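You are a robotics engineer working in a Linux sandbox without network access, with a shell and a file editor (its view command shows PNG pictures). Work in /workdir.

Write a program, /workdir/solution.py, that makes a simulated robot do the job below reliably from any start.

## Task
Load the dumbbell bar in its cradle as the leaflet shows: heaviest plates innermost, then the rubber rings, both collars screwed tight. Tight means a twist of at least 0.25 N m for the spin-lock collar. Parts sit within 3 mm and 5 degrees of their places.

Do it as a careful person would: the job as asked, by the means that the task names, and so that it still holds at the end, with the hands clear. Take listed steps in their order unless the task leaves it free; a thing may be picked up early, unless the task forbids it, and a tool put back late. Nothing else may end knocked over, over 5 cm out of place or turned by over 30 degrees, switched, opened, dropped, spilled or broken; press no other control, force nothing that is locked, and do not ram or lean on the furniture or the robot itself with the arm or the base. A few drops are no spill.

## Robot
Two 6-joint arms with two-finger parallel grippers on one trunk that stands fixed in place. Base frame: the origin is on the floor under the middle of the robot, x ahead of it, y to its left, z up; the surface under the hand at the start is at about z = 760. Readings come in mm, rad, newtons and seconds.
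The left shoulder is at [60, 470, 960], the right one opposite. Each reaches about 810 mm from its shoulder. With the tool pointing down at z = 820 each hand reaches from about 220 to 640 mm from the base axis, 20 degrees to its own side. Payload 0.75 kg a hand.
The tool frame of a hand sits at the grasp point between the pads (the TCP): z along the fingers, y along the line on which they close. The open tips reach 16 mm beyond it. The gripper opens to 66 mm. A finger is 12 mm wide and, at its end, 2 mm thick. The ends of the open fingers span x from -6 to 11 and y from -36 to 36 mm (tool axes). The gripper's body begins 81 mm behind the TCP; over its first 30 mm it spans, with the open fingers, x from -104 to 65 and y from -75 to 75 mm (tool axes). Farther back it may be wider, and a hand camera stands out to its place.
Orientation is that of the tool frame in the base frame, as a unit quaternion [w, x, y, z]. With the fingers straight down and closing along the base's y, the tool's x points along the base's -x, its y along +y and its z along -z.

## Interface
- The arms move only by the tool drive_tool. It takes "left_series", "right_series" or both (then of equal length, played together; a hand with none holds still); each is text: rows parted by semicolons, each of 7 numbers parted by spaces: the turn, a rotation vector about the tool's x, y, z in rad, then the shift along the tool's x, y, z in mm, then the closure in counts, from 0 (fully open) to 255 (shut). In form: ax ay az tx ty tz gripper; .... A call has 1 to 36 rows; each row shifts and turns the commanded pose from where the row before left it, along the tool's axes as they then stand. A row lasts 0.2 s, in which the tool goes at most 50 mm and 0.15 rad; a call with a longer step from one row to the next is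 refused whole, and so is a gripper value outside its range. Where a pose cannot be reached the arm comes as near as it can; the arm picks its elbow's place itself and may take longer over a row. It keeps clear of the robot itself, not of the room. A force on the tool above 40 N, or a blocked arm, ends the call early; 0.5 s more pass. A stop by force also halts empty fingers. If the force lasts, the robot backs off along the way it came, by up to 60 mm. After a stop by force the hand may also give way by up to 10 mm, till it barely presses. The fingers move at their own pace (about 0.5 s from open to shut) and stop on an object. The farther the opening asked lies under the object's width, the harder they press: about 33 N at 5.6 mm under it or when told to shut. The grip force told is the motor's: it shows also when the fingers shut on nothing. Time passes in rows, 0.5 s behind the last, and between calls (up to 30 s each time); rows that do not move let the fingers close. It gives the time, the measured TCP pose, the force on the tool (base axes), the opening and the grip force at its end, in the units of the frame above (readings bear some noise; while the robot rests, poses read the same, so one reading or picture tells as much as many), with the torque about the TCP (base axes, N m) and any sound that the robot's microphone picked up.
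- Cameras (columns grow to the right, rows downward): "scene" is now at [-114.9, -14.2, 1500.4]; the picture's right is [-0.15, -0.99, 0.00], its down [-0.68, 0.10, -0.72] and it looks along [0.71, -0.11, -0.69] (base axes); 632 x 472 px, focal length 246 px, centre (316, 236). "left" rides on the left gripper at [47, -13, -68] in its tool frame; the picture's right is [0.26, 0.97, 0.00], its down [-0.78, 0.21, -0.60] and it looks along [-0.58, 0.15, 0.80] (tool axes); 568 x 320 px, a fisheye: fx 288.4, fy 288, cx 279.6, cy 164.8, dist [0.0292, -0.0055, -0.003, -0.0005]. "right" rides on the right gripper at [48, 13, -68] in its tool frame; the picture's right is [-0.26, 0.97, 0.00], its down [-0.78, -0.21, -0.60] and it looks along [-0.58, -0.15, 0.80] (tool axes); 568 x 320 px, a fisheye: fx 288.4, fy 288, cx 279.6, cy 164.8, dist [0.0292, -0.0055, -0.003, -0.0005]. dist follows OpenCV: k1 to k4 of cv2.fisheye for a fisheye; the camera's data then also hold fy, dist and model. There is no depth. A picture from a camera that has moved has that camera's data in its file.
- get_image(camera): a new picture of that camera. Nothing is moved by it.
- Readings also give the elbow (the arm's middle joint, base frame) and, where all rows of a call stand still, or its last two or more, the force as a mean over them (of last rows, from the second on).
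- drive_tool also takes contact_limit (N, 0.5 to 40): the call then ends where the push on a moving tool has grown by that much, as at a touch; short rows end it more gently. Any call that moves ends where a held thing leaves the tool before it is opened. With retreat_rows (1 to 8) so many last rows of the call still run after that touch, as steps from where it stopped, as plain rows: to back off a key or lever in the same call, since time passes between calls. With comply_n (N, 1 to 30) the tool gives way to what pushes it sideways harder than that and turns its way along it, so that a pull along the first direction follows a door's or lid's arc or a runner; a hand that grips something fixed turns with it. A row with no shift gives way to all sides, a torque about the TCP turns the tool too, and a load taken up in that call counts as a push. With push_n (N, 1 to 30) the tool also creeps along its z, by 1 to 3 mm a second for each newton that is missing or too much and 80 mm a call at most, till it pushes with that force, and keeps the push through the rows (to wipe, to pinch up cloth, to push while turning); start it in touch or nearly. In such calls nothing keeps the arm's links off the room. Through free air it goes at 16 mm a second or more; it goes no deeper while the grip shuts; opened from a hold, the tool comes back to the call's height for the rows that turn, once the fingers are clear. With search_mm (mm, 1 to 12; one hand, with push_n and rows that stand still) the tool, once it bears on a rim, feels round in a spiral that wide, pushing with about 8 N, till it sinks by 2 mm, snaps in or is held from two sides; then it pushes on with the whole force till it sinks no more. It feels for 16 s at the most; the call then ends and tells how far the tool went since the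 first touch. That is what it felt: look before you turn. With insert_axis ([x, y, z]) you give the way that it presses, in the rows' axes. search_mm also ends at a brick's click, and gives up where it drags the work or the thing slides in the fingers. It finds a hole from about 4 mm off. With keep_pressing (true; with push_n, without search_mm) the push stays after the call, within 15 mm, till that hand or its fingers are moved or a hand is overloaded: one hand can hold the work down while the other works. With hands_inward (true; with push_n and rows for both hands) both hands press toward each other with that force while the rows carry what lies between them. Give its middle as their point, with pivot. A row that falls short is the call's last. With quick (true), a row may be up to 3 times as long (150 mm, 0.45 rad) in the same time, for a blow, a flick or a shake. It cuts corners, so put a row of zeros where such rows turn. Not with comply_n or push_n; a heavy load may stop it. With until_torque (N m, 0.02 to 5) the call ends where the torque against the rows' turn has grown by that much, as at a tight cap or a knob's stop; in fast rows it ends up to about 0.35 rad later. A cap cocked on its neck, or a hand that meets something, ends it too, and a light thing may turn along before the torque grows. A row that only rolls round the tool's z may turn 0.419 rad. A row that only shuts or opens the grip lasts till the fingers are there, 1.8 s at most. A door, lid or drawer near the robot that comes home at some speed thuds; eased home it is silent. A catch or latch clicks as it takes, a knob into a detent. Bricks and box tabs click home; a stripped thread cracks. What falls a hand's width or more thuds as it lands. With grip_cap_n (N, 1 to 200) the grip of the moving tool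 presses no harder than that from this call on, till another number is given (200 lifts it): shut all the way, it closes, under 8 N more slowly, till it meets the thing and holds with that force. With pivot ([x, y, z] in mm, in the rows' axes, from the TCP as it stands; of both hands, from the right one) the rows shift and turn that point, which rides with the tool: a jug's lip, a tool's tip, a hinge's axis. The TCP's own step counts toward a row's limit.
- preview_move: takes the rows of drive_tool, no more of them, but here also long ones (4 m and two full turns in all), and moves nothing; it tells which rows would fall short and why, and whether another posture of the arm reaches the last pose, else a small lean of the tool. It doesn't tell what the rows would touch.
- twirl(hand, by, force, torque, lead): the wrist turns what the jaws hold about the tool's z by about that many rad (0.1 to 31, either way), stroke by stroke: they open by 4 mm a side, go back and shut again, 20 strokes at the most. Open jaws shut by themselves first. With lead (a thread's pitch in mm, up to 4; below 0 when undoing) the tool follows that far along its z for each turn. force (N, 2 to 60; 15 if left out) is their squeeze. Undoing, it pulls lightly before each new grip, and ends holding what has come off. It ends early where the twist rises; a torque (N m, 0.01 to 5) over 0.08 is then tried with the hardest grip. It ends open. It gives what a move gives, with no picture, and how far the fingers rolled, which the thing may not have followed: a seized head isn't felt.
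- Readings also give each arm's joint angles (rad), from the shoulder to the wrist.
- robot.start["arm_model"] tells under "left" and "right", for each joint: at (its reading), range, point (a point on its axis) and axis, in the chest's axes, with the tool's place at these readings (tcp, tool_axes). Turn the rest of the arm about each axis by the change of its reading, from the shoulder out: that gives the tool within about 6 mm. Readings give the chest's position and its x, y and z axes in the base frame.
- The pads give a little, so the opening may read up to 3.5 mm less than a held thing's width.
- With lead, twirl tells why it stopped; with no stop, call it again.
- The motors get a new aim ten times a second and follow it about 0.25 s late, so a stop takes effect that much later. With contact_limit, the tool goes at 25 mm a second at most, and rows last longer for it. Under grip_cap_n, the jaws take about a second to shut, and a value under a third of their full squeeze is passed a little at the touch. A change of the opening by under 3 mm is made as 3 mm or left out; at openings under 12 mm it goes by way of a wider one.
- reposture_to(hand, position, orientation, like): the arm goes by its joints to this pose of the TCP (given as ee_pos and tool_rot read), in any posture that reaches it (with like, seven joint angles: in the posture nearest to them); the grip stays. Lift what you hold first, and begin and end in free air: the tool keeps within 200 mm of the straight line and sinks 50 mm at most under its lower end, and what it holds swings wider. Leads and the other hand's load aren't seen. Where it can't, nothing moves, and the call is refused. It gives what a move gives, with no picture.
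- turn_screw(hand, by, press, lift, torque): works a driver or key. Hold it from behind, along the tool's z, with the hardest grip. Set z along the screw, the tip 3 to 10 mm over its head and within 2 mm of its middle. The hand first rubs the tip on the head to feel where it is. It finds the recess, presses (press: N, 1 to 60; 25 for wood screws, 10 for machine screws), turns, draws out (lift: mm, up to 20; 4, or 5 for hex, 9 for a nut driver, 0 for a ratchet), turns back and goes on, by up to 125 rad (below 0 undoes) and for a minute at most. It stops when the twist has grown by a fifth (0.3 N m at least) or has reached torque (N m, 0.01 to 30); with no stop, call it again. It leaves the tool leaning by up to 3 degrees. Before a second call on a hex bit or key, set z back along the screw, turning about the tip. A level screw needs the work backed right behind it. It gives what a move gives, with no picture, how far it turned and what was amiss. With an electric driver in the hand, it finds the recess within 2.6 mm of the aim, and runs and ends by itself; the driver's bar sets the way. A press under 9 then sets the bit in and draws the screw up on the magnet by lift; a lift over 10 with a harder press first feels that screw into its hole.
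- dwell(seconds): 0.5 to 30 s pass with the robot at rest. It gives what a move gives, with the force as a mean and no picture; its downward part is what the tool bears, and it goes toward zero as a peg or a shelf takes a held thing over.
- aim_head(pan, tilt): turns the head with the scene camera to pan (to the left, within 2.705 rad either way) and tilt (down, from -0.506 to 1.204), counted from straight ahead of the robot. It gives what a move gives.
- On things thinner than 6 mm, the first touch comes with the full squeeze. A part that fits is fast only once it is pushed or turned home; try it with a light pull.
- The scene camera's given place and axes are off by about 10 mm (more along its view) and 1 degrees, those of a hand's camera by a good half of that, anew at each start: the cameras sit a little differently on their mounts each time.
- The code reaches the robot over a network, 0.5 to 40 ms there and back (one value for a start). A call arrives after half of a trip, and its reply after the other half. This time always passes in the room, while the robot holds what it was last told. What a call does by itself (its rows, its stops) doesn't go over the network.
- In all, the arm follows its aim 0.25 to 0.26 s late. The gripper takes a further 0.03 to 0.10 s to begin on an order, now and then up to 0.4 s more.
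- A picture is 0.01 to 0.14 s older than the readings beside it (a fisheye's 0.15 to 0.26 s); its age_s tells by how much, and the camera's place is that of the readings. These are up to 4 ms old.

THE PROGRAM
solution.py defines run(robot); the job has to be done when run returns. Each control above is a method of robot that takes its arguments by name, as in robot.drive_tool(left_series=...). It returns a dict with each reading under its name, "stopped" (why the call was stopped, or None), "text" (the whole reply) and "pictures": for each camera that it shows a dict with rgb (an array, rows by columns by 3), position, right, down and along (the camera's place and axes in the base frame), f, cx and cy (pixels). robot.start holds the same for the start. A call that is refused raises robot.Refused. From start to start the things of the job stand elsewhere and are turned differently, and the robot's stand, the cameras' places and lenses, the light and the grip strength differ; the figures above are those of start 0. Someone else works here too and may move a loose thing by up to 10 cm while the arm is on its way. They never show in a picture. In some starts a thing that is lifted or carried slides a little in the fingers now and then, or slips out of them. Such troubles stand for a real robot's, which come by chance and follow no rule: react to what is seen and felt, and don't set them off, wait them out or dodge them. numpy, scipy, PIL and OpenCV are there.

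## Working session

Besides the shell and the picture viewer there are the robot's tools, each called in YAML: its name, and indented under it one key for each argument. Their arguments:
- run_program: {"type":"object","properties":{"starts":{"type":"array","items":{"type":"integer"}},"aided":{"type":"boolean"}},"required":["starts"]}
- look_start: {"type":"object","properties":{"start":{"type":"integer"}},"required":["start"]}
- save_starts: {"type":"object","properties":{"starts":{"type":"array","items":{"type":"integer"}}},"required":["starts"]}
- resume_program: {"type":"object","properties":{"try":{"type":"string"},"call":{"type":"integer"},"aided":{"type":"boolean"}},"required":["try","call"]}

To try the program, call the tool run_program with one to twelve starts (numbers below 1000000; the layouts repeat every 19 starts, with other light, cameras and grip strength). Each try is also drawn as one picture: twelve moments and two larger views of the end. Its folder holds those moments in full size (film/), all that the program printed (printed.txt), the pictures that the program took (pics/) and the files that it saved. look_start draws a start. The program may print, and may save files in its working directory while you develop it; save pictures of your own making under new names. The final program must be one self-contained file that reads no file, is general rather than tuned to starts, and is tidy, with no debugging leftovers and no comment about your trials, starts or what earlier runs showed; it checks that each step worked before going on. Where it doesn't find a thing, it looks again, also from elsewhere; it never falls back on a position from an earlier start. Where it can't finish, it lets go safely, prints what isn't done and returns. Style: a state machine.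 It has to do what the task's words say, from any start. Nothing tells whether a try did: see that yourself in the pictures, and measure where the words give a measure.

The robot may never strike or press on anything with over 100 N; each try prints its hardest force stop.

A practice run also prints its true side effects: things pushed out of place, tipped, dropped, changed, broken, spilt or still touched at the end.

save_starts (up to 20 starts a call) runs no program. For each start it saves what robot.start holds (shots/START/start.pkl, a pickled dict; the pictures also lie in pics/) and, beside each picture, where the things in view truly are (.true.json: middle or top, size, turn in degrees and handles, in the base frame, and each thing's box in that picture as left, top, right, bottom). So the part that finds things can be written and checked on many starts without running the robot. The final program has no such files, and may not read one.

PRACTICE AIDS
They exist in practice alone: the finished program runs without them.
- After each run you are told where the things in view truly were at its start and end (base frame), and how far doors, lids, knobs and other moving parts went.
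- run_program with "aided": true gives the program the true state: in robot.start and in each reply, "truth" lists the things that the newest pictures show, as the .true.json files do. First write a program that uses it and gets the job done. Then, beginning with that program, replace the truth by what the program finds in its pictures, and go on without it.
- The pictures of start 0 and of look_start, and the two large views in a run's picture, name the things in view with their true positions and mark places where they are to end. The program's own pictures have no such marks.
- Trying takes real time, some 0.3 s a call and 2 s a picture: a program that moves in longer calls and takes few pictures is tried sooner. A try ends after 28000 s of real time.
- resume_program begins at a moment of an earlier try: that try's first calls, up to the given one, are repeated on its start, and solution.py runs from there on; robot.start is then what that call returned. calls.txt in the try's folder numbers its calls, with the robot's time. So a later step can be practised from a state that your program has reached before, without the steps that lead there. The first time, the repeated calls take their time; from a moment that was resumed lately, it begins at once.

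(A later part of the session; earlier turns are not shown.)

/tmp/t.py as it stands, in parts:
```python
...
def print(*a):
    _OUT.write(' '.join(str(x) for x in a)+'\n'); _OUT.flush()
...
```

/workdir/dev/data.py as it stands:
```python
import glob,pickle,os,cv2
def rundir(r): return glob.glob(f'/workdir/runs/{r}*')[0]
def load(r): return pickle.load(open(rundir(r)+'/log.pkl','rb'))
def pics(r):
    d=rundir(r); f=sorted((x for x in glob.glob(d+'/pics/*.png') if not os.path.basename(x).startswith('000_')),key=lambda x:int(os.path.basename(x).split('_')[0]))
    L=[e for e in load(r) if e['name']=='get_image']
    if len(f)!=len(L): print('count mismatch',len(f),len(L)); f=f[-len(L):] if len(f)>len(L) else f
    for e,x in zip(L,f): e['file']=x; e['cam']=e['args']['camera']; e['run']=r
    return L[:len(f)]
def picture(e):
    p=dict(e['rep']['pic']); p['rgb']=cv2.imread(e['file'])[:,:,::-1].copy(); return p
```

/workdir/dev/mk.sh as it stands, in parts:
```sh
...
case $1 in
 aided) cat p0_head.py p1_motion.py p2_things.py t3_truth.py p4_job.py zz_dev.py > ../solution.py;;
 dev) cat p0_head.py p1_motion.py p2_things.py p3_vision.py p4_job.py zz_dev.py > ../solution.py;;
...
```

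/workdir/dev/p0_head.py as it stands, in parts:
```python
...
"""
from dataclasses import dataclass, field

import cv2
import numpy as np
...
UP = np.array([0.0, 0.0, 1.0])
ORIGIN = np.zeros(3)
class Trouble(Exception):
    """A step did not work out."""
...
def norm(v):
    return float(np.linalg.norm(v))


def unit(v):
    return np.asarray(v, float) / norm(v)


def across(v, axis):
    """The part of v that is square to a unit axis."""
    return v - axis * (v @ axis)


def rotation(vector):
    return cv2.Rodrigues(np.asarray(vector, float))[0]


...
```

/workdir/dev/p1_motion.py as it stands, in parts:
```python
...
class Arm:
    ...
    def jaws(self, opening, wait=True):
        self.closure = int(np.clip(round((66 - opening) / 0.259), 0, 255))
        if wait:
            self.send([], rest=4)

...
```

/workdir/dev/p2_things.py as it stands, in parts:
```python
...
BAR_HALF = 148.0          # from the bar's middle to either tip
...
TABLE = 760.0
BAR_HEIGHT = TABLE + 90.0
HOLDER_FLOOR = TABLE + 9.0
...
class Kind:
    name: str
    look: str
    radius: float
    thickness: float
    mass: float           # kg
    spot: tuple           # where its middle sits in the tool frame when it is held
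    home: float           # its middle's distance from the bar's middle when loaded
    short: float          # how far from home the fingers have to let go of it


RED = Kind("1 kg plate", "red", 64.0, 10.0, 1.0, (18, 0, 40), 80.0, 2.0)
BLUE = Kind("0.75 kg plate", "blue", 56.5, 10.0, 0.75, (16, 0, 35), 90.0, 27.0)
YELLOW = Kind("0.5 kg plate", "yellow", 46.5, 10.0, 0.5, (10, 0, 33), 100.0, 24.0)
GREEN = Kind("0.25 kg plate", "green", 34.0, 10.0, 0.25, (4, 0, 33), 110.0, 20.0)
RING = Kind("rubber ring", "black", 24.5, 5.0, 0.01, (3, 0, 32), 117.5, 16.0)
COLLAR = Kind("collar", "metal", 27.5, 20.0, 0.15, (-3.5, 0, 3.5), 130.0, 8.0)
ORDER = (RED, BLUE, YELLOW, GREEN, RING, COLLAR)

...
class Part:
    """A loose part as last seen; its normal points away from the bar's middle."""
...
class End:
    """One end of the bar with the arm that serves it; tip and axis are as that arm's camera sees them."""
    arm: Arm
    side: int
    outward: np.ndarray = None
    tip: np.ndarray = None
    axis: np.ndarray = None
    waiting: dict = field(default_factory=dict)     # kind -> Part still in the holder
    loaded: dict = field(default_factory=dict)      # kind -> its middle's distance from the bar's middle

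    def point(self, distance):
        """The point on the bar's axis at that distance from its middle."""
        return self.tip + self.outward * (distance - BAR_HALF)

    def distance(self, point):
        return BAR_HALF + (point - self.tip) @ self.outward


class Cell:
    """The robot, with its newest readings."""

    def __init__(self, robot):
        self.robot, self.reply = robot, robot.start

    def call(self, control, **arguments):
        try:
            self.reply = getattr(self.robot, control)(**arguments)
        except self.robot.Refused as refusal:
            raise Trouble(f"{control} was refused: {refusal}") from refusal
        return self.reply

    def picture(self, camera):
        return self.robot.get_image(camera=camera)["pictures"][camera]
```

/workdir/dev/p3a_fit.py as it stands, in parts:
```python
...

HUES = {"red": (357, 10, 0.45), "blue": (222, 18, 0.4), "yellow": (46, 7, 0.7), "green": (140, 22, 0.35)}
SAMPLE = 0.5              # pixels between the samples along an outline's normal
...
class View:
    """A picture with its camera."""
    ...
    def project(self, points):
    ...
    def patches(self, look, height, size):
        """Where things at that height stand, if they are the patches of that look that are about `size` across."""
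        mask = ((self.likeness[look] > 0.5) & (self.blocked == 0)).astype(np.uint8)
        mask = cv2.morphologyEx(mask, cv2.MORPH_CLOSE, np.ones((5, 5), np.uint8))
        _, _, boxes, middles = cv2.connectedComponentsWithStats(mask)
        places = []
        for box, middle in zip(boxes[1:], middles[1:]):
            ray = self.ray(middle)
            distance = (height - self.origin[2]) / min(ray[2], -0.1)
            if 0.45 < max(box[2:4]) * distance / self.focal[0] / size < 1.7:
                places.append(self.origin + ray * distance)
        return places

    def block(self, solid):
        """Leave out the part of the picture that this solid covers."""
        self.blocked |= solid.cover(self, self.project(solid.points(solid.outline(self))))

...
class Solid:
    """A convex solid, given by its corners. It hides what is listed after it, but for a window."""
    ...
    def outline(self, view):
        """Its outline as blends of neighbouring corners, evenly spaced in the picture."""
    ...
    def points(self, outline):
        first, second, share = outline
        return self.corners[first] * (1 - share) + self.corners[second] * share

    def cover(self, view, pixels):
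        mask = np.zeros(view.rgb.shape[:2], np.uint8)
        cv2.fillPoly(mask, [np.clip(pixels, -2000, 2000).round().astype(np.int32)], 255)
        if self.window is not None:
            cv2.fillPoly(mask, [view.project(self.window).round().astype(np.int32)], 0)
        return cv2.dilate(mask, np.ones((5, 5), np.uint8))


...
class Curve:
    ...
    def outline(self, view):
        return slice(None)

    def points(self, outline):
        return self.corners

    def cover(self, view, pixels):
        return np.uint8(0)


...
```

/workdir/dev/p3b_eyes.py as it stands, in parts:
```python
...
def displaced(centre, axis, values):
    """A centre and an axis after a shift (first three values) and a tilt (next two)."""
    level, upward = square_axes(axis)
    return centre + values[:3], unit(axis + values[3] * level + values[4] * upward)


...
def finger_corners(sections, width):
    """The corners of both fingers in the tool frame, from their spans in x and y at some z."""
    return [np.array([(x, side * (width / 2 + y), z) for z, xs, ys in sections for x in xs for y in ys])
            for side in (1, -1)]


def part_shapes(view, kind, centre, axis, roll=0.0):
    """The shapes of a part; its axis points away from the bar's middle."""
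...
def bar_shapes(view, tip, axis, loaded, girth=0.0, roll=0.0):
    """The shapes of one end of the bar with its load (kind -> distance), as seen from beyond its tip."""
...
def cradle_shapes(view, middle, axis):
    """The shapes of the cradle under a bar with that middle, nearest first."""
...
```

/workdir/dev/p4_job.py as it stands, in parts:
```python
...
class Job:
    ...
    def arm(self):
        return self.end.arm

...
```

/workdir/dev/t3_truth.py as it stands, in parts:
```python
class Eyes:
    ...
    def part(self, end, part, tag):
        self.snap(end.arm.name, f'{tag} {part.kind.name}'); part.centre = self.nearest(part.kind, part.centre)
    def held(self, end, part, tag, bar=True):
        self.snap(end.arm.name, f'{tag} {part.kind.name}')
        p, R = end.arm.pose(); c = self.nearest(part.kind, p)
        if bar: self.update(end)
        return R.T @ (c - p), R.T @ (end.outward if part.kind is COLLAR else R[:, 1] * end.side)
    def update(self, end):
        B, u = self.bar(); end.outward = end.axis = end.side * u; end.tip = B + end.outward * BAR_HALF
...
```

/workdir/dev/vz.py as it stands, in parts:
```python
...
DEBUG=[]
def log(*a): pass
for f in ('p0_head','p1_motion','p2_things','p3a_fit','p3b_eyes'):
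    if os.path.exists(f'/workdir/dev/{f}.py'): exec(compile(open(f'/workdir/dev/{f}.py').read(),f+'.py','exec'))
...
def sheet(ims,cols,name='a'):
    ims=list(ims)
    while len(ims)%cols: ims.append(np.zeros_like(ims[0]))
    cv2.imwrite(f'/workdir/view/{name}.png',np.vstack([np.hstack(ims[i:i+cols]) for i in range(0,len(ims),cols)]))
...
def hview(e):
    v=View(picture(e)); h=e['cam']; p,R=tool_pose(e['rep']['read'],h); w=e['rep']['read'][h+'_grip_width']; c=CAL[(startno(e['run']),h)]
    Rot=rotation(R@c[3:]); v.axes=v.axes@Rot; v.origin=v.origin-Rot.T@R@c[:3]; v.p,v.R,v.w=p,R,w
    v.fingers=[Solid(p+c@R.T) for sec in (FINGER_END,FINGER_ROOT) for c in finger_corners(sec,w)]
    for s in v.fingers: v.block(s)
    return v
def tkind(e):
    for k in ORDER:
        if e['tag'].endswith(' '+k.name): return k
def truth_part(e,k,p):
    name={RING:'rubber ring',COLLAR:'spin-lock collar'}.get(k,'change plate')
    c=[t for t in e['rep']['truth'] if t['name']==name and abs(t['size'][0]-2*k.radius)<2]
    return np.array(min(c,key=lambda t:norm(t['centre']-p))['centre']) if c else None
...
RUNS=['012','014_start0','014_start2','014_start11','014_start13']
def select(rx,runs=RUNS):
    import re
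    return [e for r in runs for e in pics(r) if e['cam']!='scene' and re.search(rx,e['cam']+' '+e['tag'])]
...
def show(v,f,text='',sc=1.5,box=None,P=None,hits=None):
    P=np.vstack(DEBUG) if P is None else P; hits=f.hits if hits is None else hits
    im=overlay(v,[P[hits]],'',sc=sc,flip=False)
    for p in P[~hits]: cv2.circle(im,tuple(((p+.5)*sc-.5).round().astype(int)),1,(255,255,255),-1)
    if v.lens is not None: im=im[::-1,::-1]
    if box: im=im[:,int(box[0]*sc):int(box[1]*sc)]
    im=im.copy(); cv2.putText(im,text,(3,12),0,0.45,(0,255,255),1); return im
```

```bash
cd /workdir/dev; git init -q 2>/dev/null; mv p3b_eyes.py p3b_looks.py; cat > p3c_eyes.py <<'E'


# ---------------------------------------------------------------- finding the things

class HandView(View):
    """A hand camera's picture, placed by where the camera really sits on the hand."""

    def __init__(self, picture, given, true, width):
        super().__init__(picture)
        self.tool = self.axes.T @ given[1]
        self.tcp = self.origin - self.tool @ given[0]
        self.origin, self.axes = self.tcp + self.tool @ true[0], true[1] @ self.tool.T
        self.fingers = [Solid(self.tcp + corners @ self.tool.T)
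                        for sections in (FINGER_END, FINGER_ROOT) for corners in finger_corners(sections, width)]


def fit_part(view, part, spread, tilt):
    """The part as the picture shows it near its presumed pose, and the picture's support for that."""
    def build(values):
        return part_shapes(view, part.kind, *displaced(part.centre, part.normal, values), values[5])

    fit = fit_outlines(view, build, [*np.broadcast_to(spread, 3), *np.broadcast_to(tilt, 2), 0.06])
    return Part(part.kind, *displaced(part.centre, part.normal, fit.values)), fit.support(part.kind.look)


def search_part(view, part, reach):
    """Parts of that kind standing upright within `reach` of where it was, nearest first."""
    kind = part.kind
    places = view.patches("grey" if kind is COLLAR else kind.look, HOLDER_FLOOR + kind.radius * 1.15, 2 * kind.radius)
    places = [place - UP * kind.radius * 0.15 for place in places if norm((place - part.centre)[:2]) < reach]
    for place in sorted(places, key=lambda place: norm(place - part.centre))[:5]:
        found, support = fit_part(view, Part(kind, place, part.normal), (10, 10, 6), (0.08, 0.03))
        if support > kind.support:
            yield found


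class Eyes:
    """Keeps what is known of the things up to date from pictures; raises Trouble where it cannot see them."""

    def __init__(self, cell):
        self.cell, self.mounts = cell, {}

    def calibrate(self, arm):
        """Find where a hand's camera really sits, from the outlines of the fingers."""
        errors = []
        for opening in (30, 48, 66):
            arm.jaws(opening)
            view, (tcp, tool) = View(self.cell.picture(arm.name)), arm.pose()
            view.origin, view.axes = origin, axes = tool.T @ (view.origin - tcp), view.axes @ tool

            def build(values):
                return [Solid((corners - origin) @ rotation(values[3:]).T + origin + values[:3], "black")
                        for corners in finger_corners(FINGER_END, arm.width)]

            fit = fit_outlines(view, build, [5, 4, 7, 0.008, 0.008, 0.008])
            if fit.support() > 0.45:
                errors.append(fit.values)
        if not errors:
            raise Trouble(f"the {arm.name} camera does not show the fingers")
        shift, turn = np.median(errors, axis=0).reshape(2, 3)
        self.mounts[arm.name] = (origin, axes), (origin - shift @ rotation(turn), axes @ rotation(turn))

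    def look(self, arm):
        view = HandView(self.cell.picture(arm.name), *self.mounts[arm.name], arm.width)
        view.block(view.fingers)
        return view

    def survey(self, ends):
        """Place the bar and the plates roughly, by the head's camera."""
        view, left = View(self.cell.picture("scene")), np.array([0.0, 1.0, 0.0])
        best, middle, axis = 0.5, None, None
        for place in view.patches("black", TABLE + 25, 180):
            place[2] = BAR_HEIGHT
            fit = fit_outlines(view, lambda values: cradle_shapes(view, *displaced(place, left, values)),
                               [15, 15, 4, 0.1, 0.01])
            if fit.support() > best:
                best, (middle, axis) = fit.support(), displaced(place, left, fit.values)
        if middle is None:
            raise Trouble("the head's camera does not show the cradle")
        for end in ends:
            end.outward = end.axis = unit(across(axis, UP)) * end.side
            end.tip = middle + end.outward * BAR_HALF
            plates = []
            for kind in PLATES:
                beside = Part(kind, end.point(BAR_HALF + 100), end.outward)
                found = (plate for plate in search_part(view, beside, 400)
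                         if end.distance(plate.centre) > 0 and not end.bears(plate.centre))
                plates += [] if kind in end.loaded else list(islice(found, 1))
            end.note_row(plates)

    def find(self, end, part):
        """Look for a part in its holder from afar."""
        found = next((found for found in search_part(self.look(end.arm), part, 190) if not end.bears(found.centre)
                      and end.distance(found.centre) > 0), None)
        if found is None:
            raise Trouble(f"the {end.arm.name} {part.kind.name} is not to be seen")
        return found

    def refine(self, end, part, spread, tilt):
        """Look at a part in its holder from near by."""
        found, support = fit_part(self.look(end.arm), part, spread, tilt)
        if support < part.kind.support:
            raise Trouble(f"the {end.arm.name} {part.kind.name} is no longer where it was")
        return found

    @staticmethod
    def fit_held(view, held, spread):
        """Fit a held part, given and found in the tool frame; it may have slid down in the fingers."""
        kind, fingers, down = held.kind, view.blocked, unit(view.tool.T @ -UP * [1, 0, 1])
        view.blocked = fingers if kind is COLLAR else np.zeros_like(fingers)
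        tilt = 0.05 if kind is COLLAR else 0.012
        best, found = kind.support, None
        for slid in (0, 10, 20, 30, 40):
            def pose(values):
                return displaced(view.tcp + view.tool @ (held.centre + down * slid + values[:3]),
                                 view.tool @ held.normal, np.r_[ORIGIN, values[3:]])

            fit = fit_outlines(view, lambda values: part_shapes(view, kind, *pose(values), values[5]),
                               [spread, 0.6, spread, tilt, tilt, 0.06])
            if fit.support() > best:
                best, found = fit.support(), Part(kind, *pose(fit.values))
            if best > 0.8:
                break
        view.blocked = fingers
        if found is None:
            raise Trouble(f"the {kind.name} is not to be seen in the hand")
        view.block(part_shapes(view, kind, found.centre, found.normal)[2:])
        return Part(kind, view.tool.T @ (found.centre - view.tcp), view.tool.T @ found.normal)

    @staticmethod
    def fit_bar(view, end, spread, slack, cradle=False):
        """Fit one end of the bar; its load may have moved along it by about `slack`."""
        def pose(values):
            loaded = {kind: distance + moved for (kind, distance), moved in zip(end.loaded.items(), values[7:])}
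            return *displaced(end.tip, end.axis, values), loaded

        def build(values):
            tip, axis, loaded = pose(values)
            shapes = bar_shapes(view, tip, axis, loaded, values[5], end.roll + values[6])
            return shapes + (cradle_shapes(view, tip - axis * BAR_HALF, axis) if cradle else [])

        tilt = min(0.008 * spread, 0.05)
        fit = fit_outlines(view, build, [*[spread] * 3, tilt, tilt, 0.3, 0.1, *np.broadcast_to(slack, len(end.loaded))])
        if fit.support() < 0.55:
            raise Trouble(f"the {end.arm.name} end of the bar is not where it was")
        end.tip, end.axis, end.loaded = pose(fit.values)
E
python3 - <<'E'
s=open('p3a_fit.py').read()
s=s.replace('''    def block(self, solid):
        """Leave out the part of the picture that this solid covers."""
        self.blocked |= solid.cover(self, self.project(solid.points(solid.outline(self))))''','''    def block(self, shapes):
        """Leave out the part of the picture that these shapes cover."""
        for shape in shapes:
            self.blocked |= shape.cover(self, self.project(shape.points(shape.outline(self))))''')
open('p3a_fit.py','w').write(s)
s=open('p0_head.py').read()
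s=s.replace("from dataclasses import dataclass, field\n","from dataclasses import dataclass, field\nfrom itertools import islice\n")
open('p0_head.py','w').write(s)
s=open('p2_things.py').read()
s=s.replace("    short: float          # how far from home the fingers have to let go of it\n","    short: float          # how far from home the fingers have to let go of it\n    support: float = 0.5  # how much of its outline a picture has to bear out\n")
s=s.replace("130.0, 8.0)","130.0, 8.0, 0.65)")
s=s.replace("ORDER = (RED, BLUE, YELLOW, GREEN, RING, COLLAR)","PLATES = (RED, BLUE, YELLOW, GREEN)\nORDER = (*PLATES, RING, COLLAR)")
s=s.replace("    waiting: dict","    roll: float = 0.0                               # how far its collar is turned\n    waiting: dict")
s=s.replace('''        return BAR_HALF + (point - self.tip) @ self.outward
''','''        return BAR_HALF + (point - self.tip) @ self.outward

    def bears(self, point):
        """Whether a thing seen about there is part of the bar's load."""
        return self.distance(point) < BAR_HALF + 10 and norm(across(point - self.tip, self.outward)[:2]) < 70

    def note_row(self, plates):
        """Note plates seen in the holder; the parts not yet seen are presumed in the middle of their row."""
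        if not plates:
            return
        inner, outer = (pick(plates, key=lambda plate: self.distance(plate.centre)).centre for pick in (min, max))
        row = across(outer - inner, UP)
        normal = unit(row) if norm(row) > 80 else self.outward
        for kind in ORDER:
            middle = across(inner + outer, UP) / 2 + UP * (HOLDER_FLOOR + kind.radius)
            self.waiting.setdefault(kind, Part(kind, middle, normal))
        self.waiting.update({plate.kind: Part(plate.kind, plate.centre, normal) for plate in plates})
''')
open('p2_things.py','w').write(s)
s=open('vz.py').read()
s=s.replace("'p3b_eyes')","'p3b_looks','p3c_eyes')").replace("    for s in v.fingers: v.block(s)\n","    v.block(v.fingers); v.tcp,v.tool=p,R\n")
open('vz.py','w').write(s)
E
cat > x11.py <<'E'
from vz import *
import json,time
class C:
    def picture(s,c): return s.p
class A: 
    def __init__(s,n): s.name=n
cell=C(); eyes=Eyes(cell)
_fo=fit_outlines; SUP=[]
def fit_outlines(v,b,s):
    f=_fo(v,b,s); SUP.append(round(f.support(*[l for l in set(f.looks) if l!='metal']),2)); return f
items=[]
for st in range(19):
    s=pickle.load(open(f'/workdir/shots/{st}/start.pkl','rb')); items.append((st,s['pictures']['scene'],json.load(open(f'/workdir/shots/{st}/pics/000_scene.true.json'))['things']))
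for r in RUNS:
    for e in pics(r):
        if e['cam']=='scene': items.append((r+e['tag'],picture(e),e['rep']['truth']))
for nm,p,T in items:
    cell.p=p; ends=[End(A('left'),1),End(A('right'),-1)]; SUP.clear(); t0=time.time()
    try: eyes.survey(ends)
    except Trouble as t: print(nm,t,SUP); continue
    b=[t for t in T if t['name']=='dumbbell bar']
    out=f"{nm} bar {(ends[0].tip+ends[1].tip)/2-b[0]['centre'] if b else ''} yaw {ends[0].outward[0]*57:.1f} "
    for en in ends:
        for k in PLATES:
            if k in en.waiting:
                c=truth_part(dict(rep=dict(truth=T)),k,en.waiting[k].centre); out+=f' {k.look[0]}{norm(c-en.waiting[k].centre):.0f}' if c is not None else ' ?'
        out+=' |'
    print(out,[float(x) for x in SUP],f'{time.time()-t0:.1f}s')
E
python3 x11.py
```

```text
0 bar [ 34.3 -18.    0.6] yaw 1.0  r32 b34 y32 g66 | r33 b34 y31 g50 | [] 0.9s
1 bar [22.9 13.6  0.4] yaw 0.2  r26 b30 y28 g27 | r15 b15 y14 g17 | [] 1.3s
2 bar [ 9.3 -8.3 -0.4] yaw -0.3  r5 b9 y5 g5 | r14 b196 y12 g104 | [] 1.2s
3 the head's camera does not show the cradle []
4 the head's camera does not show the cradle []
5 the head's camera does not show the cradle []
6 bar [ 4.  -9.3  1. ] yaw 1.0  r4 b4 y4 g6 | r15 b12 y17 g13 | [] 0.9s
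7 bar [ 1.  12.8  0.1] yaw 0.2  r18 b16 y20 g17 | r11 b17 y15 g13 | [] 1.1s
8 bar [-6.5 -3.6  0.3] yaw 0.5  r11 b15 y13 g14 | r11 b12 y11 g30 | [] 1.2s
9 bar [20.2 -4.1  2.8] yaw -0.3  r15 b17 y16 g17 | r23 b22 y22 g22 | [] 1.6s
10 bar [11.6 16.6  0.5] yaw 0.4  r24 b22 y28 g24 | r12 b17 y12 g15 | [] 1.3s
11 bar  yaw -0.1  r8 b6 y7 g6 | r1 b5 y6 g18 | [] 1.1s
12 bar [ -2.2 -14.7  -0.2] yaw 0.6  r12 b13 y13 g12 | r16 b15 y17 g14 | [] 1.1s
13 bar [  0.4 -16.9  -0.6] yaw -0.1  r12 b15 y14 g54 | r23 b18 y20 g42 | [] 1.2s
14 bar [-11.8  11.9  -0.3] yaw -2.5  r14 b17 y17 g74 | r17 b15 y20 g16 | [] 1.3s
15 bar [6.1 5.1 0.8] yaw 1.1  r12 b7 y17 g12 | r4 b10 y5 g17 | [] 1.3s
16 bar [-2.7 -1.1  0.3] yaw -0.3  r11 b9 y12 g8 | r7 b15 y7 g6 | [] 1.1s
17 the head's camera does not show the cradle []
18 the head's camera does not show the cradle []
012survey bar  yaw 0.5  r32 b179 y33 g133 | r35 b33 y30 g48 | [] 1.0s
012parked bar  yaw 0.5  r264 b227 y34 g182 | r35 b33 y31 g49 | [] 0.9s
012parked bar  yaw 0.3  r264 b227 y34 g182 | r201 b32 y31 g49 | [] 1.3s
012parked bar  yaw 0.4  r264 b256 y33 g181 | r202 b32 y31 g49 | [] 1.0s
012parked bar  yaw -0.9  r253 b241 y33 g181 | r298 b290 y31 g161 | [] 1.1s
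012parked bar  yaw -0.5  | r299 b291 y30 g162 | [] 0.8s
014_start0survey bar  yaw 0.5  r31 b178 y33 g133 | r35 b34 y144 g28 | [] 0.8s
014_start0parked bar  yaw 0.4  r174 b37 y36 g66 | r201 b33 y31 g49 | [] 1.0s
014_start2survey the head's camera does not show the cradle []
014_start2parked bar  yaw 0.1  r207 b10 y5 g12 | r221 b20 y12 g14 | [] 1.3s
014_start2parked bar  yaw 0.0  r218 b212 y6 g11 | r242 b236 y14 g15 | [] 1.1s
014_start2parked bar  yaw -0.0  r169 b168 y169 g12 | r194 b189 y186 g14 | [] 0.9s
014_start2parked bar  yaw -0.1  | | [] 0.7s
014_start2parked bar  yaw 0.1  | | [] 0.7s
014_start2parked bar  yaw 0.0  | | [] 0.7s
014_start11survey bar [ 8.8  3.9 -0.4] yaw 0.2  r8 b8 y8 g8 | r1 b9 y6 g20 | [] 1.1s
014_start11parked bar [10.6  5.7 -1. ] yaw -1.2  r205 b7 y9 g6 | r204 b6 y6 g20 | [] 1.4s
014_start13survey bar [  3.8 -18.7   0.2] yaw 0.1  r3 b13 y13 g56 | r27 b24 y25 g28 | [] 0.9s
```

```bash
cd /workdir/dev; cat > x12.py <<'E'
import vz
from vz import *
import json,time
class C:
    def picture(s,c): return s.p
class A: 
    def __init__(s,n): s.name=n
cell=C(); eyes=Eyes(cell)
_fo=fit_outlines; REC=[]
def fo(v,b,s):
    f=_fo(v,b,s); REC.append((v,f,np.vstack(DEBUG) if DEBUG else np.zeros((0,2)))); return f
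vz.fit_outlines=fo
items=[]
for st in (0,3,5,17):
    s=pickle.load(open(f'/workdir/shots/{st}/start.pkl','rb')); items.append((st,s['pictures']['scene']))
for r in ('014_start0','014_start2'):
    for e in pics(r)[:8]:
        if e['cam']=='scene': items.append((r+e['tag'],picture(e)))
ims=[]
for nm,p in items:
    cell.p=p; ends=[End(A('left'),1),End(A('right'),-1)]; REC.clear()
    try: eyes.survey(ends)
    except Trouble as t: print(nm,t)
    v=View(p)
    print(nm,[(f.looks[-1] if len(f.looks) else '',round(float(f.support(f.looks[-1])),2) if len(f.looks) else 0,f.values[:3].round().tolist()) for _,f,_ in REC])
    L=np.dstack([v.likeness['black'],v.likeness['green'],v.likeness['red']])*255
    im=show(v,None,str(nm),1.5,None,np.vstack([np.zeros((0,2))]+[r[2] for r in REC]),np.concatenate([np.zeros(0,bool)]+[r[1].hits for r in REC]))
    ims.append(np.hstack([im[200:560,200:760],cv2.resize(L.astype(np.uint8),None,fx=1.5,fy=1.5)[200:560,200:760:][:,70:490]]))
sheet(ims,2)
E
python3 x12.py
```

```text
0 [(np.str_('black'), 0.57, [22.0, -2.0, 1.0]), (np.str_('black'), 0.15, [18.0, 12.0, 1.0]), (np.str_('red'), 0.86, [4.0, -2.0, 3.0]), (np.str_('blue'), 0.89, [1.0, -2.0, -0.0]), (np.str_('yellow'), 0.71, [3.0, -5.0, 1.0]), (np.str_('red'), 0.71, [7.0, -0.0, 3.0]), (np.str_('blue'), 0.89, [1.0, 2.0, -0.0]), (np.str_('yellow'), 0.57, [-1.0, 9.0, -1.0])]
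3 the head's camera does not show the cradle
3 [(np.str_('black'), 0.33, [2.0, 0.0, 0.0]), (np.str_('black'), 0.12, [4.0, -7.0, 1.0]), (np.str_('black'), 0.08, [8.0, 9.0, -1.0])]
5 the head's camera does not show the cradle
5 []
17 the head's camera does not show the cradle
17 [(np.str_('black'), 0.11, [5.0, -8.0, 0.0]), (np.str_('black'), 0.05, [3.0, 5.0, -0.0]), (np.str_('black'), 0.18, [-10.0, -23.0, -1.0]), (np.str_('black'), 0.15, [18.0, -3.0, 0.0]), (np.str_('black'), 0.02, [1.0, -4.0, 0.0])]
014_start0survey [(np.str_('black'), 0.57, [17.0, -2.0, 0.0]), (np.str_('red'), 0.89, [3.0, -2.0, 3.0]), (np.str_('blue'), 0.43, [-0.0, -6.0, -0.0]), (np.str_('blue'), 0.91, [1.0, 3.0, 0.0]), (np.str_('yellow'), 0.86, [2.0, -3.0, -0.0]), (np.str_('red'), 0.71, [6.0, -0.0, 1.0]), (np.str_('blue'), 0.89, [1.0, 3.0, 0.0]), (np.str_('yellow'), 0.49, [-3.0, 9.0, -1.0])]
014_start2survey the head's camera does not show the cradle
014_start2survey [(np.str_('black'), 0.16, [-11.0, 9.0, -1.0]), (np.str_('black'), 0.21, [-21.0, 6.0, -0.0]), (np.str_('black'), 0.23, [-6.0, -2.0, -0.0])]
```

View /workdir/view/a.png

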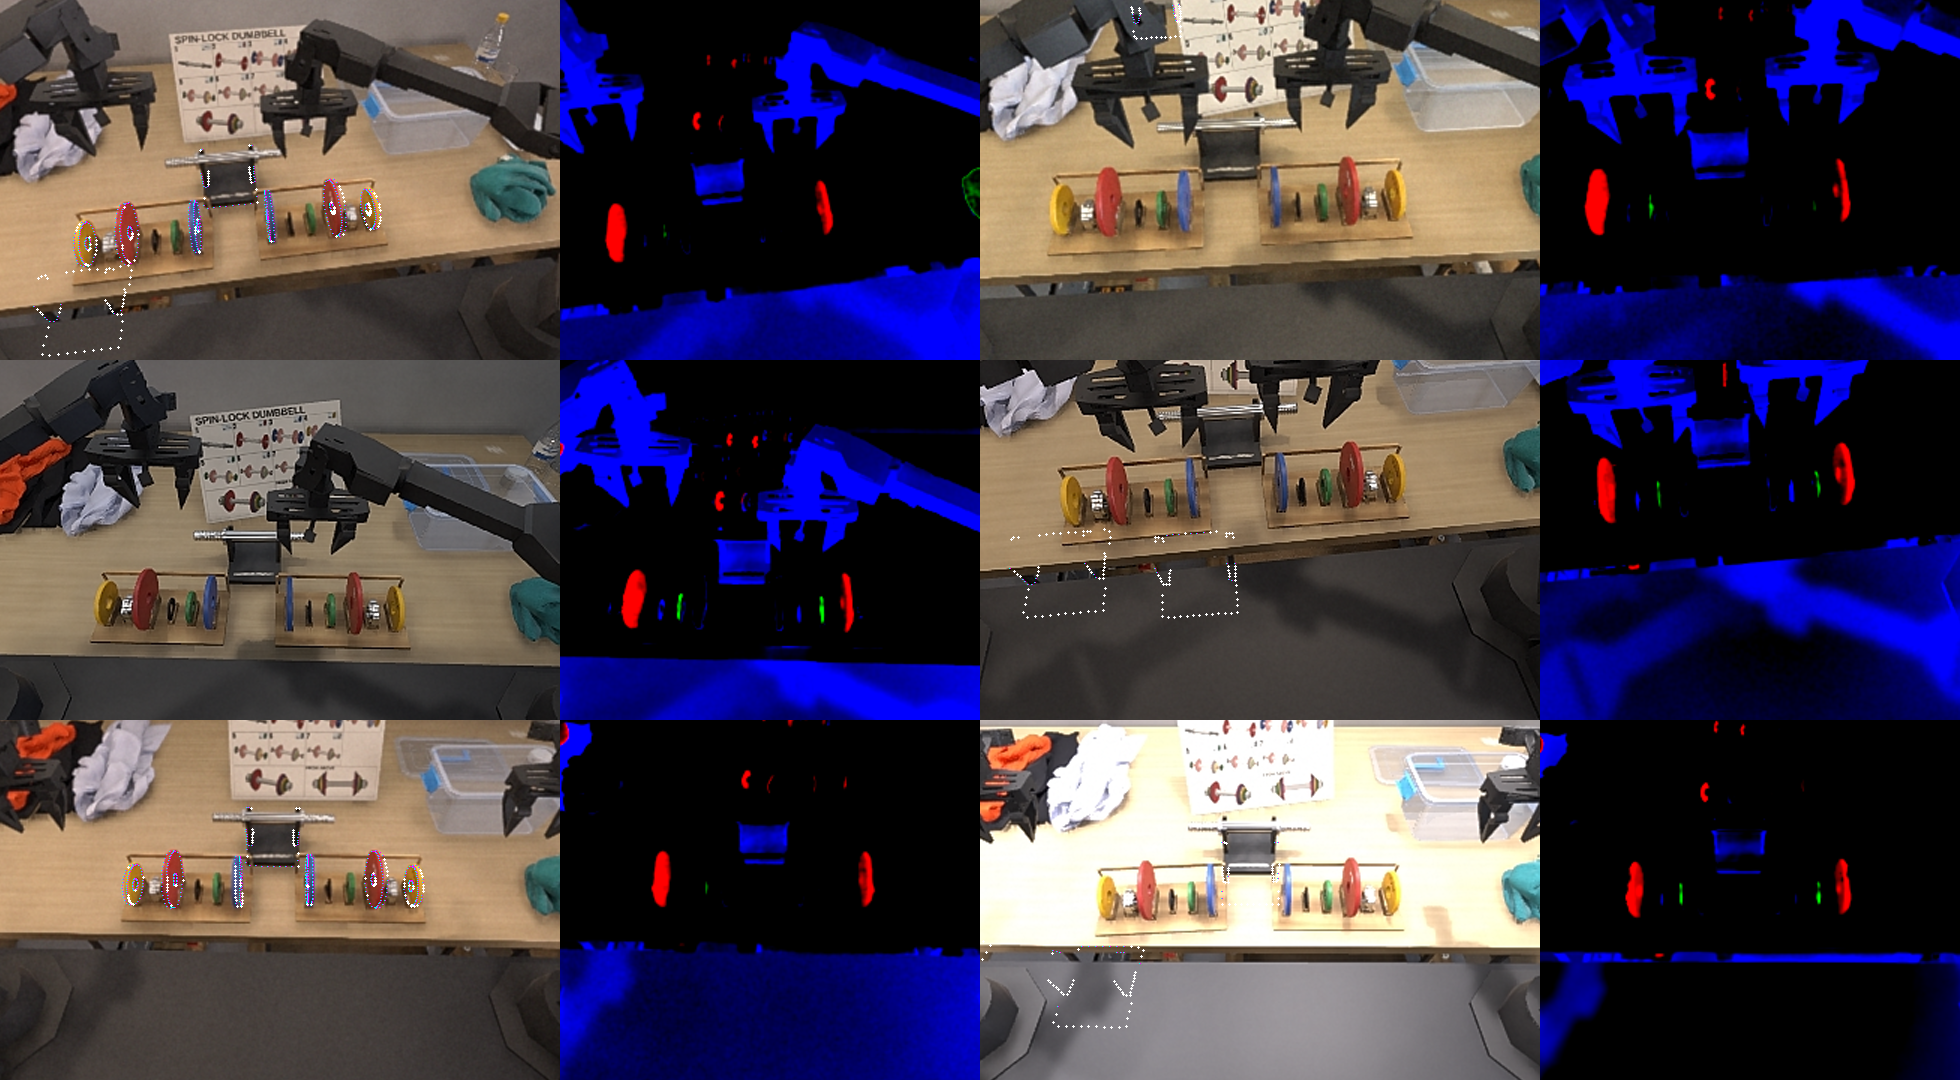

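```bash
cd /workdir/dev; sed -i 's/"green": (140, 22, 0.35)/"green": (128, 30, 0.35)/; s/self.likeness\[look\] > 0.5/self.likeness[look] > 0.25/' p3a_fit.py; sed -i 's/best, middle, axis = 0.5, None, None/best, middle, axis = 0.35, None, None/' p3c_eyes.py; python3 x11.py | grep -v parked | cut -c1-110
cat > x13.py <<'E'
import vz
from vz import *
_fo=fit_outlines; REC=[]
def fo(v,b,s):
    f=_fo(v,b,s); REC.append((v,f,np.vstack(DEBUG) if DEBUG else np.zeros((0,2)))); return f
vz.fit_outlines=fo
ims=[]
for e in select(' find '):
    v=hview(e); side=1 if e['cam']=='left' else -1
    for k in ORDER:
        if k is not tkind(e) and not (tkind(e) is RED and k in (RING,COLLAR)): continue
        c=truth_part(e,k,v.p); REC.clear()
        if c is None: continue
        F=list(search_part(v,Part(k,c+[40,40,0],np.array([0,side,0.])),190))
        print(e['run'][4:],e['cam'][0],e['tag'][5:12],k.look,[(p.centre-c).round().tolist() for p in F],[(round(float(f.support(k.look)),2),len(f.hits)) for _,f,_ in REC])
E
python3 x13.py
```

```text
0 bar [ 34.1 -18.    0.6] yaw 1.1  r32 b35 y31 g35 | r34 b33 y30 g32 | [] 1.1s
1 bar [22.6 13.5  0.6] yaw 0.2  r26 b28 y29 g26 | r15 b16 y14 g17 | [] 1.4s
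2 bar [ 8.  -8.4  0.2] yaw 0.0  r5 b8 y5 g10 | r13 b5 y12 g10 | [] 1.2s
3 the head's camera does not show the cradle []
4 the head's camera does not show the cradle []
5 the head's camera does not show the cradle []
6 bar [ 3.9 -9.5  1.3] yaw 1.1  r4 b5 y4 g6 | r15 b13 y17 g12 | [] 1.2s
7 bar [ 0.8 12.5  0.2] yaw 0.5  r18 b16 y21 g17 | r11 b18 y15 g13 | [] 1.1s
8 bar [-6.3 -3.5  0.2] yaw 0.2  r12 b11 y13 g8 | r11 b13 y12 g14 | [] 1.0s
9 the head's camera does not show the cradle []
10 bar [11.5 16.6  0.6] yaw 0.3  r24 b21 y27 g23 | r12 b18 y12 g16 | [] 1.3s
11 bar  yaw 0.0  r8 b6 y7 g7 | r3 b3 y6 g8 | [] 1.5s
12 bar [ -2.  -14.7  -0.3] yaw 0.7  r12 b13 y13 g12 | r16 b15 y17 g14 | [] 1.2s
13 bar [ -0.3 -16.9   0.1] yaw -0.1  r13 b15 y14 g13 | r22 b17 y20 g17 | [] 1.2s
14 bar [-11.3  11.3  -0.2] yaw -0.3  r14 b16 y15 g15 | r18 b16 y21 g17 | [] 0.9s
15 bar [6.3 5.1 0.6] yaw 1.1  r12 b6 y17 g13 | r4 b10 y5 g2 | [] 0.7s
16 bar [-3.1 -1.1  0.4] yaw -0.6  r11 b11 y12 g8 | r7 b11 y7 g5 | [] 0.7s
17 the head's camera does not show the cradle []
18 the head's camera does not show the cradle []
012survey bar  yaw 0.6  r32 b133 y32 g33 | r35 b33 y29 g32 | [] 0.8s
014_start0survey bar  yaw 0.6  r33 b133 y32 g34 | r35 b34 y29 g32 | [] 1.2s
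014_start2survey bar  yaw -0.1  r7 b11 y6 g11 | r14 b12 y13 g15 | [] 1.5s
014_start11survey bar [ 8.3  3.6 -0.1] yaw 0.6  r9 b7 y11 g8 | r2 b5 y6 g4 | [] 1.4s
014_start13survey bar [  3.5 -18.6   0.4] yaw -0.0  r3 b13 y14 g14 | r28 b25 y25 g26 | [] 1.1s
 l 1 kg pl red [[7.0, -4.0, 3.0]] [(0.75, 144)]
 l 1 kg pl black [[5.0, -3.0, 0.0]] [(0.91, 86), (0.17, 86)]
 l 1 kg pl metal [[19.0, 1.0, 5.0]] [(0.74, 180)]
 r 1 kg pl red [[7.0, -3.0, 4.0]] [(0.72, 147)]
 r 1 kg pl black [[5.0, -5.0, 4.0]] [(0.3, 77), (0.91, 86), (0.31, 86), (0.06, 79)]
 r 1 kg pl metal [[11.0, -14.0, 0.0]] [(0.65, 162), (0.48, 132)]
 l 0.75 kg blue [[7.0, -5.0, 2.0]] [(0.78, 139)]
 r 0.75 kg blue [[7.0, -2.0, 3.0]] [(0.74, 139)]
 l 0.5 kg  yellow [[6.0, -3.0, 1.0]] [(0.75, 126)]
 r 0.5 kg  yellow [[7.0, -3.0, 1.0]] [(0.83, 126)]
start0 l 1 kg pl red [[7.0, -4.0, 3.0]] [(0.78, 144)]
start0 l 1 kg pl black [[-2.0, -3.0, 3.0]] [(0.83, 86), (0.24, 73)]
start0 l 1 kg pl metal [[15.0, 9.0, -5.0]] [(0.7, 161)]
start0 r 1 kg pl red [[7.0, -3.0, 4.0]] [(0.72, 146)]
start0 r 1 kg pl black [[6.0, -5.0, 3.0]] [(0.91, 86), (0.28, 73), (0.26, 86), (0.09, 81)]
start0 r 1 kg pl metal [[12.0, -15.0, -0.0]] [(0.67, 162), (0.59, 101), (0.56, 130)]
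start0 l 0.75 kg blue [[6.0, -4.0, 2.0]] [(0.78, 136)]
start0 r 0.75 kg blue [[7.0, -2.0, 4.0]] [(0.76, 141)]
start2 l 1 kg pl red [[5.0, -1.0, 3.0]] [(0.78, 151)]
start2 l 1 kg pl black [[7.0, -0.0, 1.0]] [(0.89, 86), (0.2, 86), (0.14, 87)]
start2 l 1 kg pl metal [[10.0, 9.0, 2.0]] [(0.7, 161)]
start2 r 1 kg pl red [[2.0, -10.0, 1.0]] [(0.68, 143)]
start2 r 1 kg pl black [[2.0, -15.0, 3.0]] [(0.18, 82), (0.66, 86), (0.31, 86), (0.26, 86), (0.2, 76)]
start2 r 1 kg pl metal [[6.0, -15.0, -9.0]] [(0.67, 180)]
start2 l 0.75 kg blue [[5.0, -2.0, 1.0]] [(0.75, 146)]
start2 r 0.75 kg blue [[4.0, -11.0, 0.0]] [(0.77, 135)]
start2 l 0.5 kg  yellow [[5.0, -0.0, 1.0]] [(0.78, 129)]
start2 r 0.5 kg  yellow [[2.0, -10.0, -1.0]] [(0.79, 124)]
start2 l 0.25 kg green [[7.0, -2.0, -1.0]] [(0.8, 112)]
start2 r 0.25 kg green [[3.0, -9.0, -1.0]] [(0.88, 108)]
start2 l rubber  black [[5.0, -2.0, 1.0]] [(0.91, 95), (0.26, 86)]
start2 r rubber  black [[78.0, 55.0, -3.0], [6.0, -8.0, -1.0]] [(0.51, 86), (0.31, 86), (0.88, 93), (0.09, 80), (0.43, 86)]
start2 l collar metal [] [(0.6, 138), (0.4, 130)]
start2 r collar metal [[-2.0, -5.0, 4.0], [112.0, 172.0, -4.0]] [(0.61, 135), (0.82, 132), (0.34, 115), (0.41, 132), (0.65, 144)]
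start11 l 1 kg pl red [[3.0, 4.0, 4.0]] [(0.78, 145)]
start11 l 1 kg pl black [[6.0, 5.0, 1.0]] [(0.89, 86), (0.2, 86)]
start11 l 1 kg pl metal [[9.0, 19.0, -8.0]] [(0.66, 162)]
start11 r 1 kg pl red [[6.0, 1.0, 3.0]] [(0.68, 142)]
start11 r 1 kg pl black [[9.0, 1.0, 3.0]] [(0.89, 86), (0.07, 71), (0.34, 86)]
start11 r 1 kg pl metal [] [(0.63, 156), (0.52, 88)]
start11 l 0.75 kg blue [[4.0, -0.0, 2.0]] [(0.77, 138)]
start13 l 1 kg pl red [[-8.0, 6.0, -6.0]] [(0.72, 147)]
start13 l 1 kg pl black [[-17.0, 5.0, 3.0]] [(0.83, 86), (0.31, 86)]
start13 l 1 kg pl metal [] [(0.62, 180)]
```

```bash
cd /workdir/dev; cat > x14.py <<'E'
import vz
from vz import *
_fo=fit_outlines; REC=[]
def fo(v,b,s):
    f=_fo(v,b,s); REC.append((v,f,np.vstack(DEBUG) if DEBUG else np.zeros((0,2)))); return f
vz.fit_outlines=fo
ims=[]
for e in select(' find collar'):
    v=hview(e); side=1 if e['cam']=='left' else -1; k=COLLAR
    c=truth_part(e,k,v.p); REC.clear()
    F=list(search_part(v,Part(k,c+[40,40,0],np.array([0,side,0.])),190))
    print([(p-c).round().tolist() for p in v.patches('grey',769+27.5*1.15,55)])
    im=show(v,None,'',1.6,None,np.vstack([np.zeros((0,2))]+[r[2] for r in REC]),np.concatenate([np.zeros(0,bool)]+[r[1].hits for r in REC]))
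    ims+=[im,cv2.resize(np.dstack([v.likeness['grey']*255]*3).astype(np.uint8)[::-1,::-1],im.shape[1::-1])]
sheet(ims,2)
E
python3 x14.py
```

```text
[[-93.0, -25.0, 5.0], [-3.0, -6.0, 5.0], [-108.0, -235.0, 5.0], [114.0, -212.0, 5.0], [271.0, -271.0, 5.0], [261.0, -558.0, 5.0]]
[[-149.0, -36.0, 5.0], [54.0, -65.0, 5.0], [-97.0, 2.0, 5.0], [-2.0, -16.0, 5.0], [-2.0, 8.0, 5.0], [105.0, 188.0, 5.0], [252.0, 520.0, 5.0], [433.0, 709.0, 5.0], [-516.0, 1504.0, 176.0]]
```

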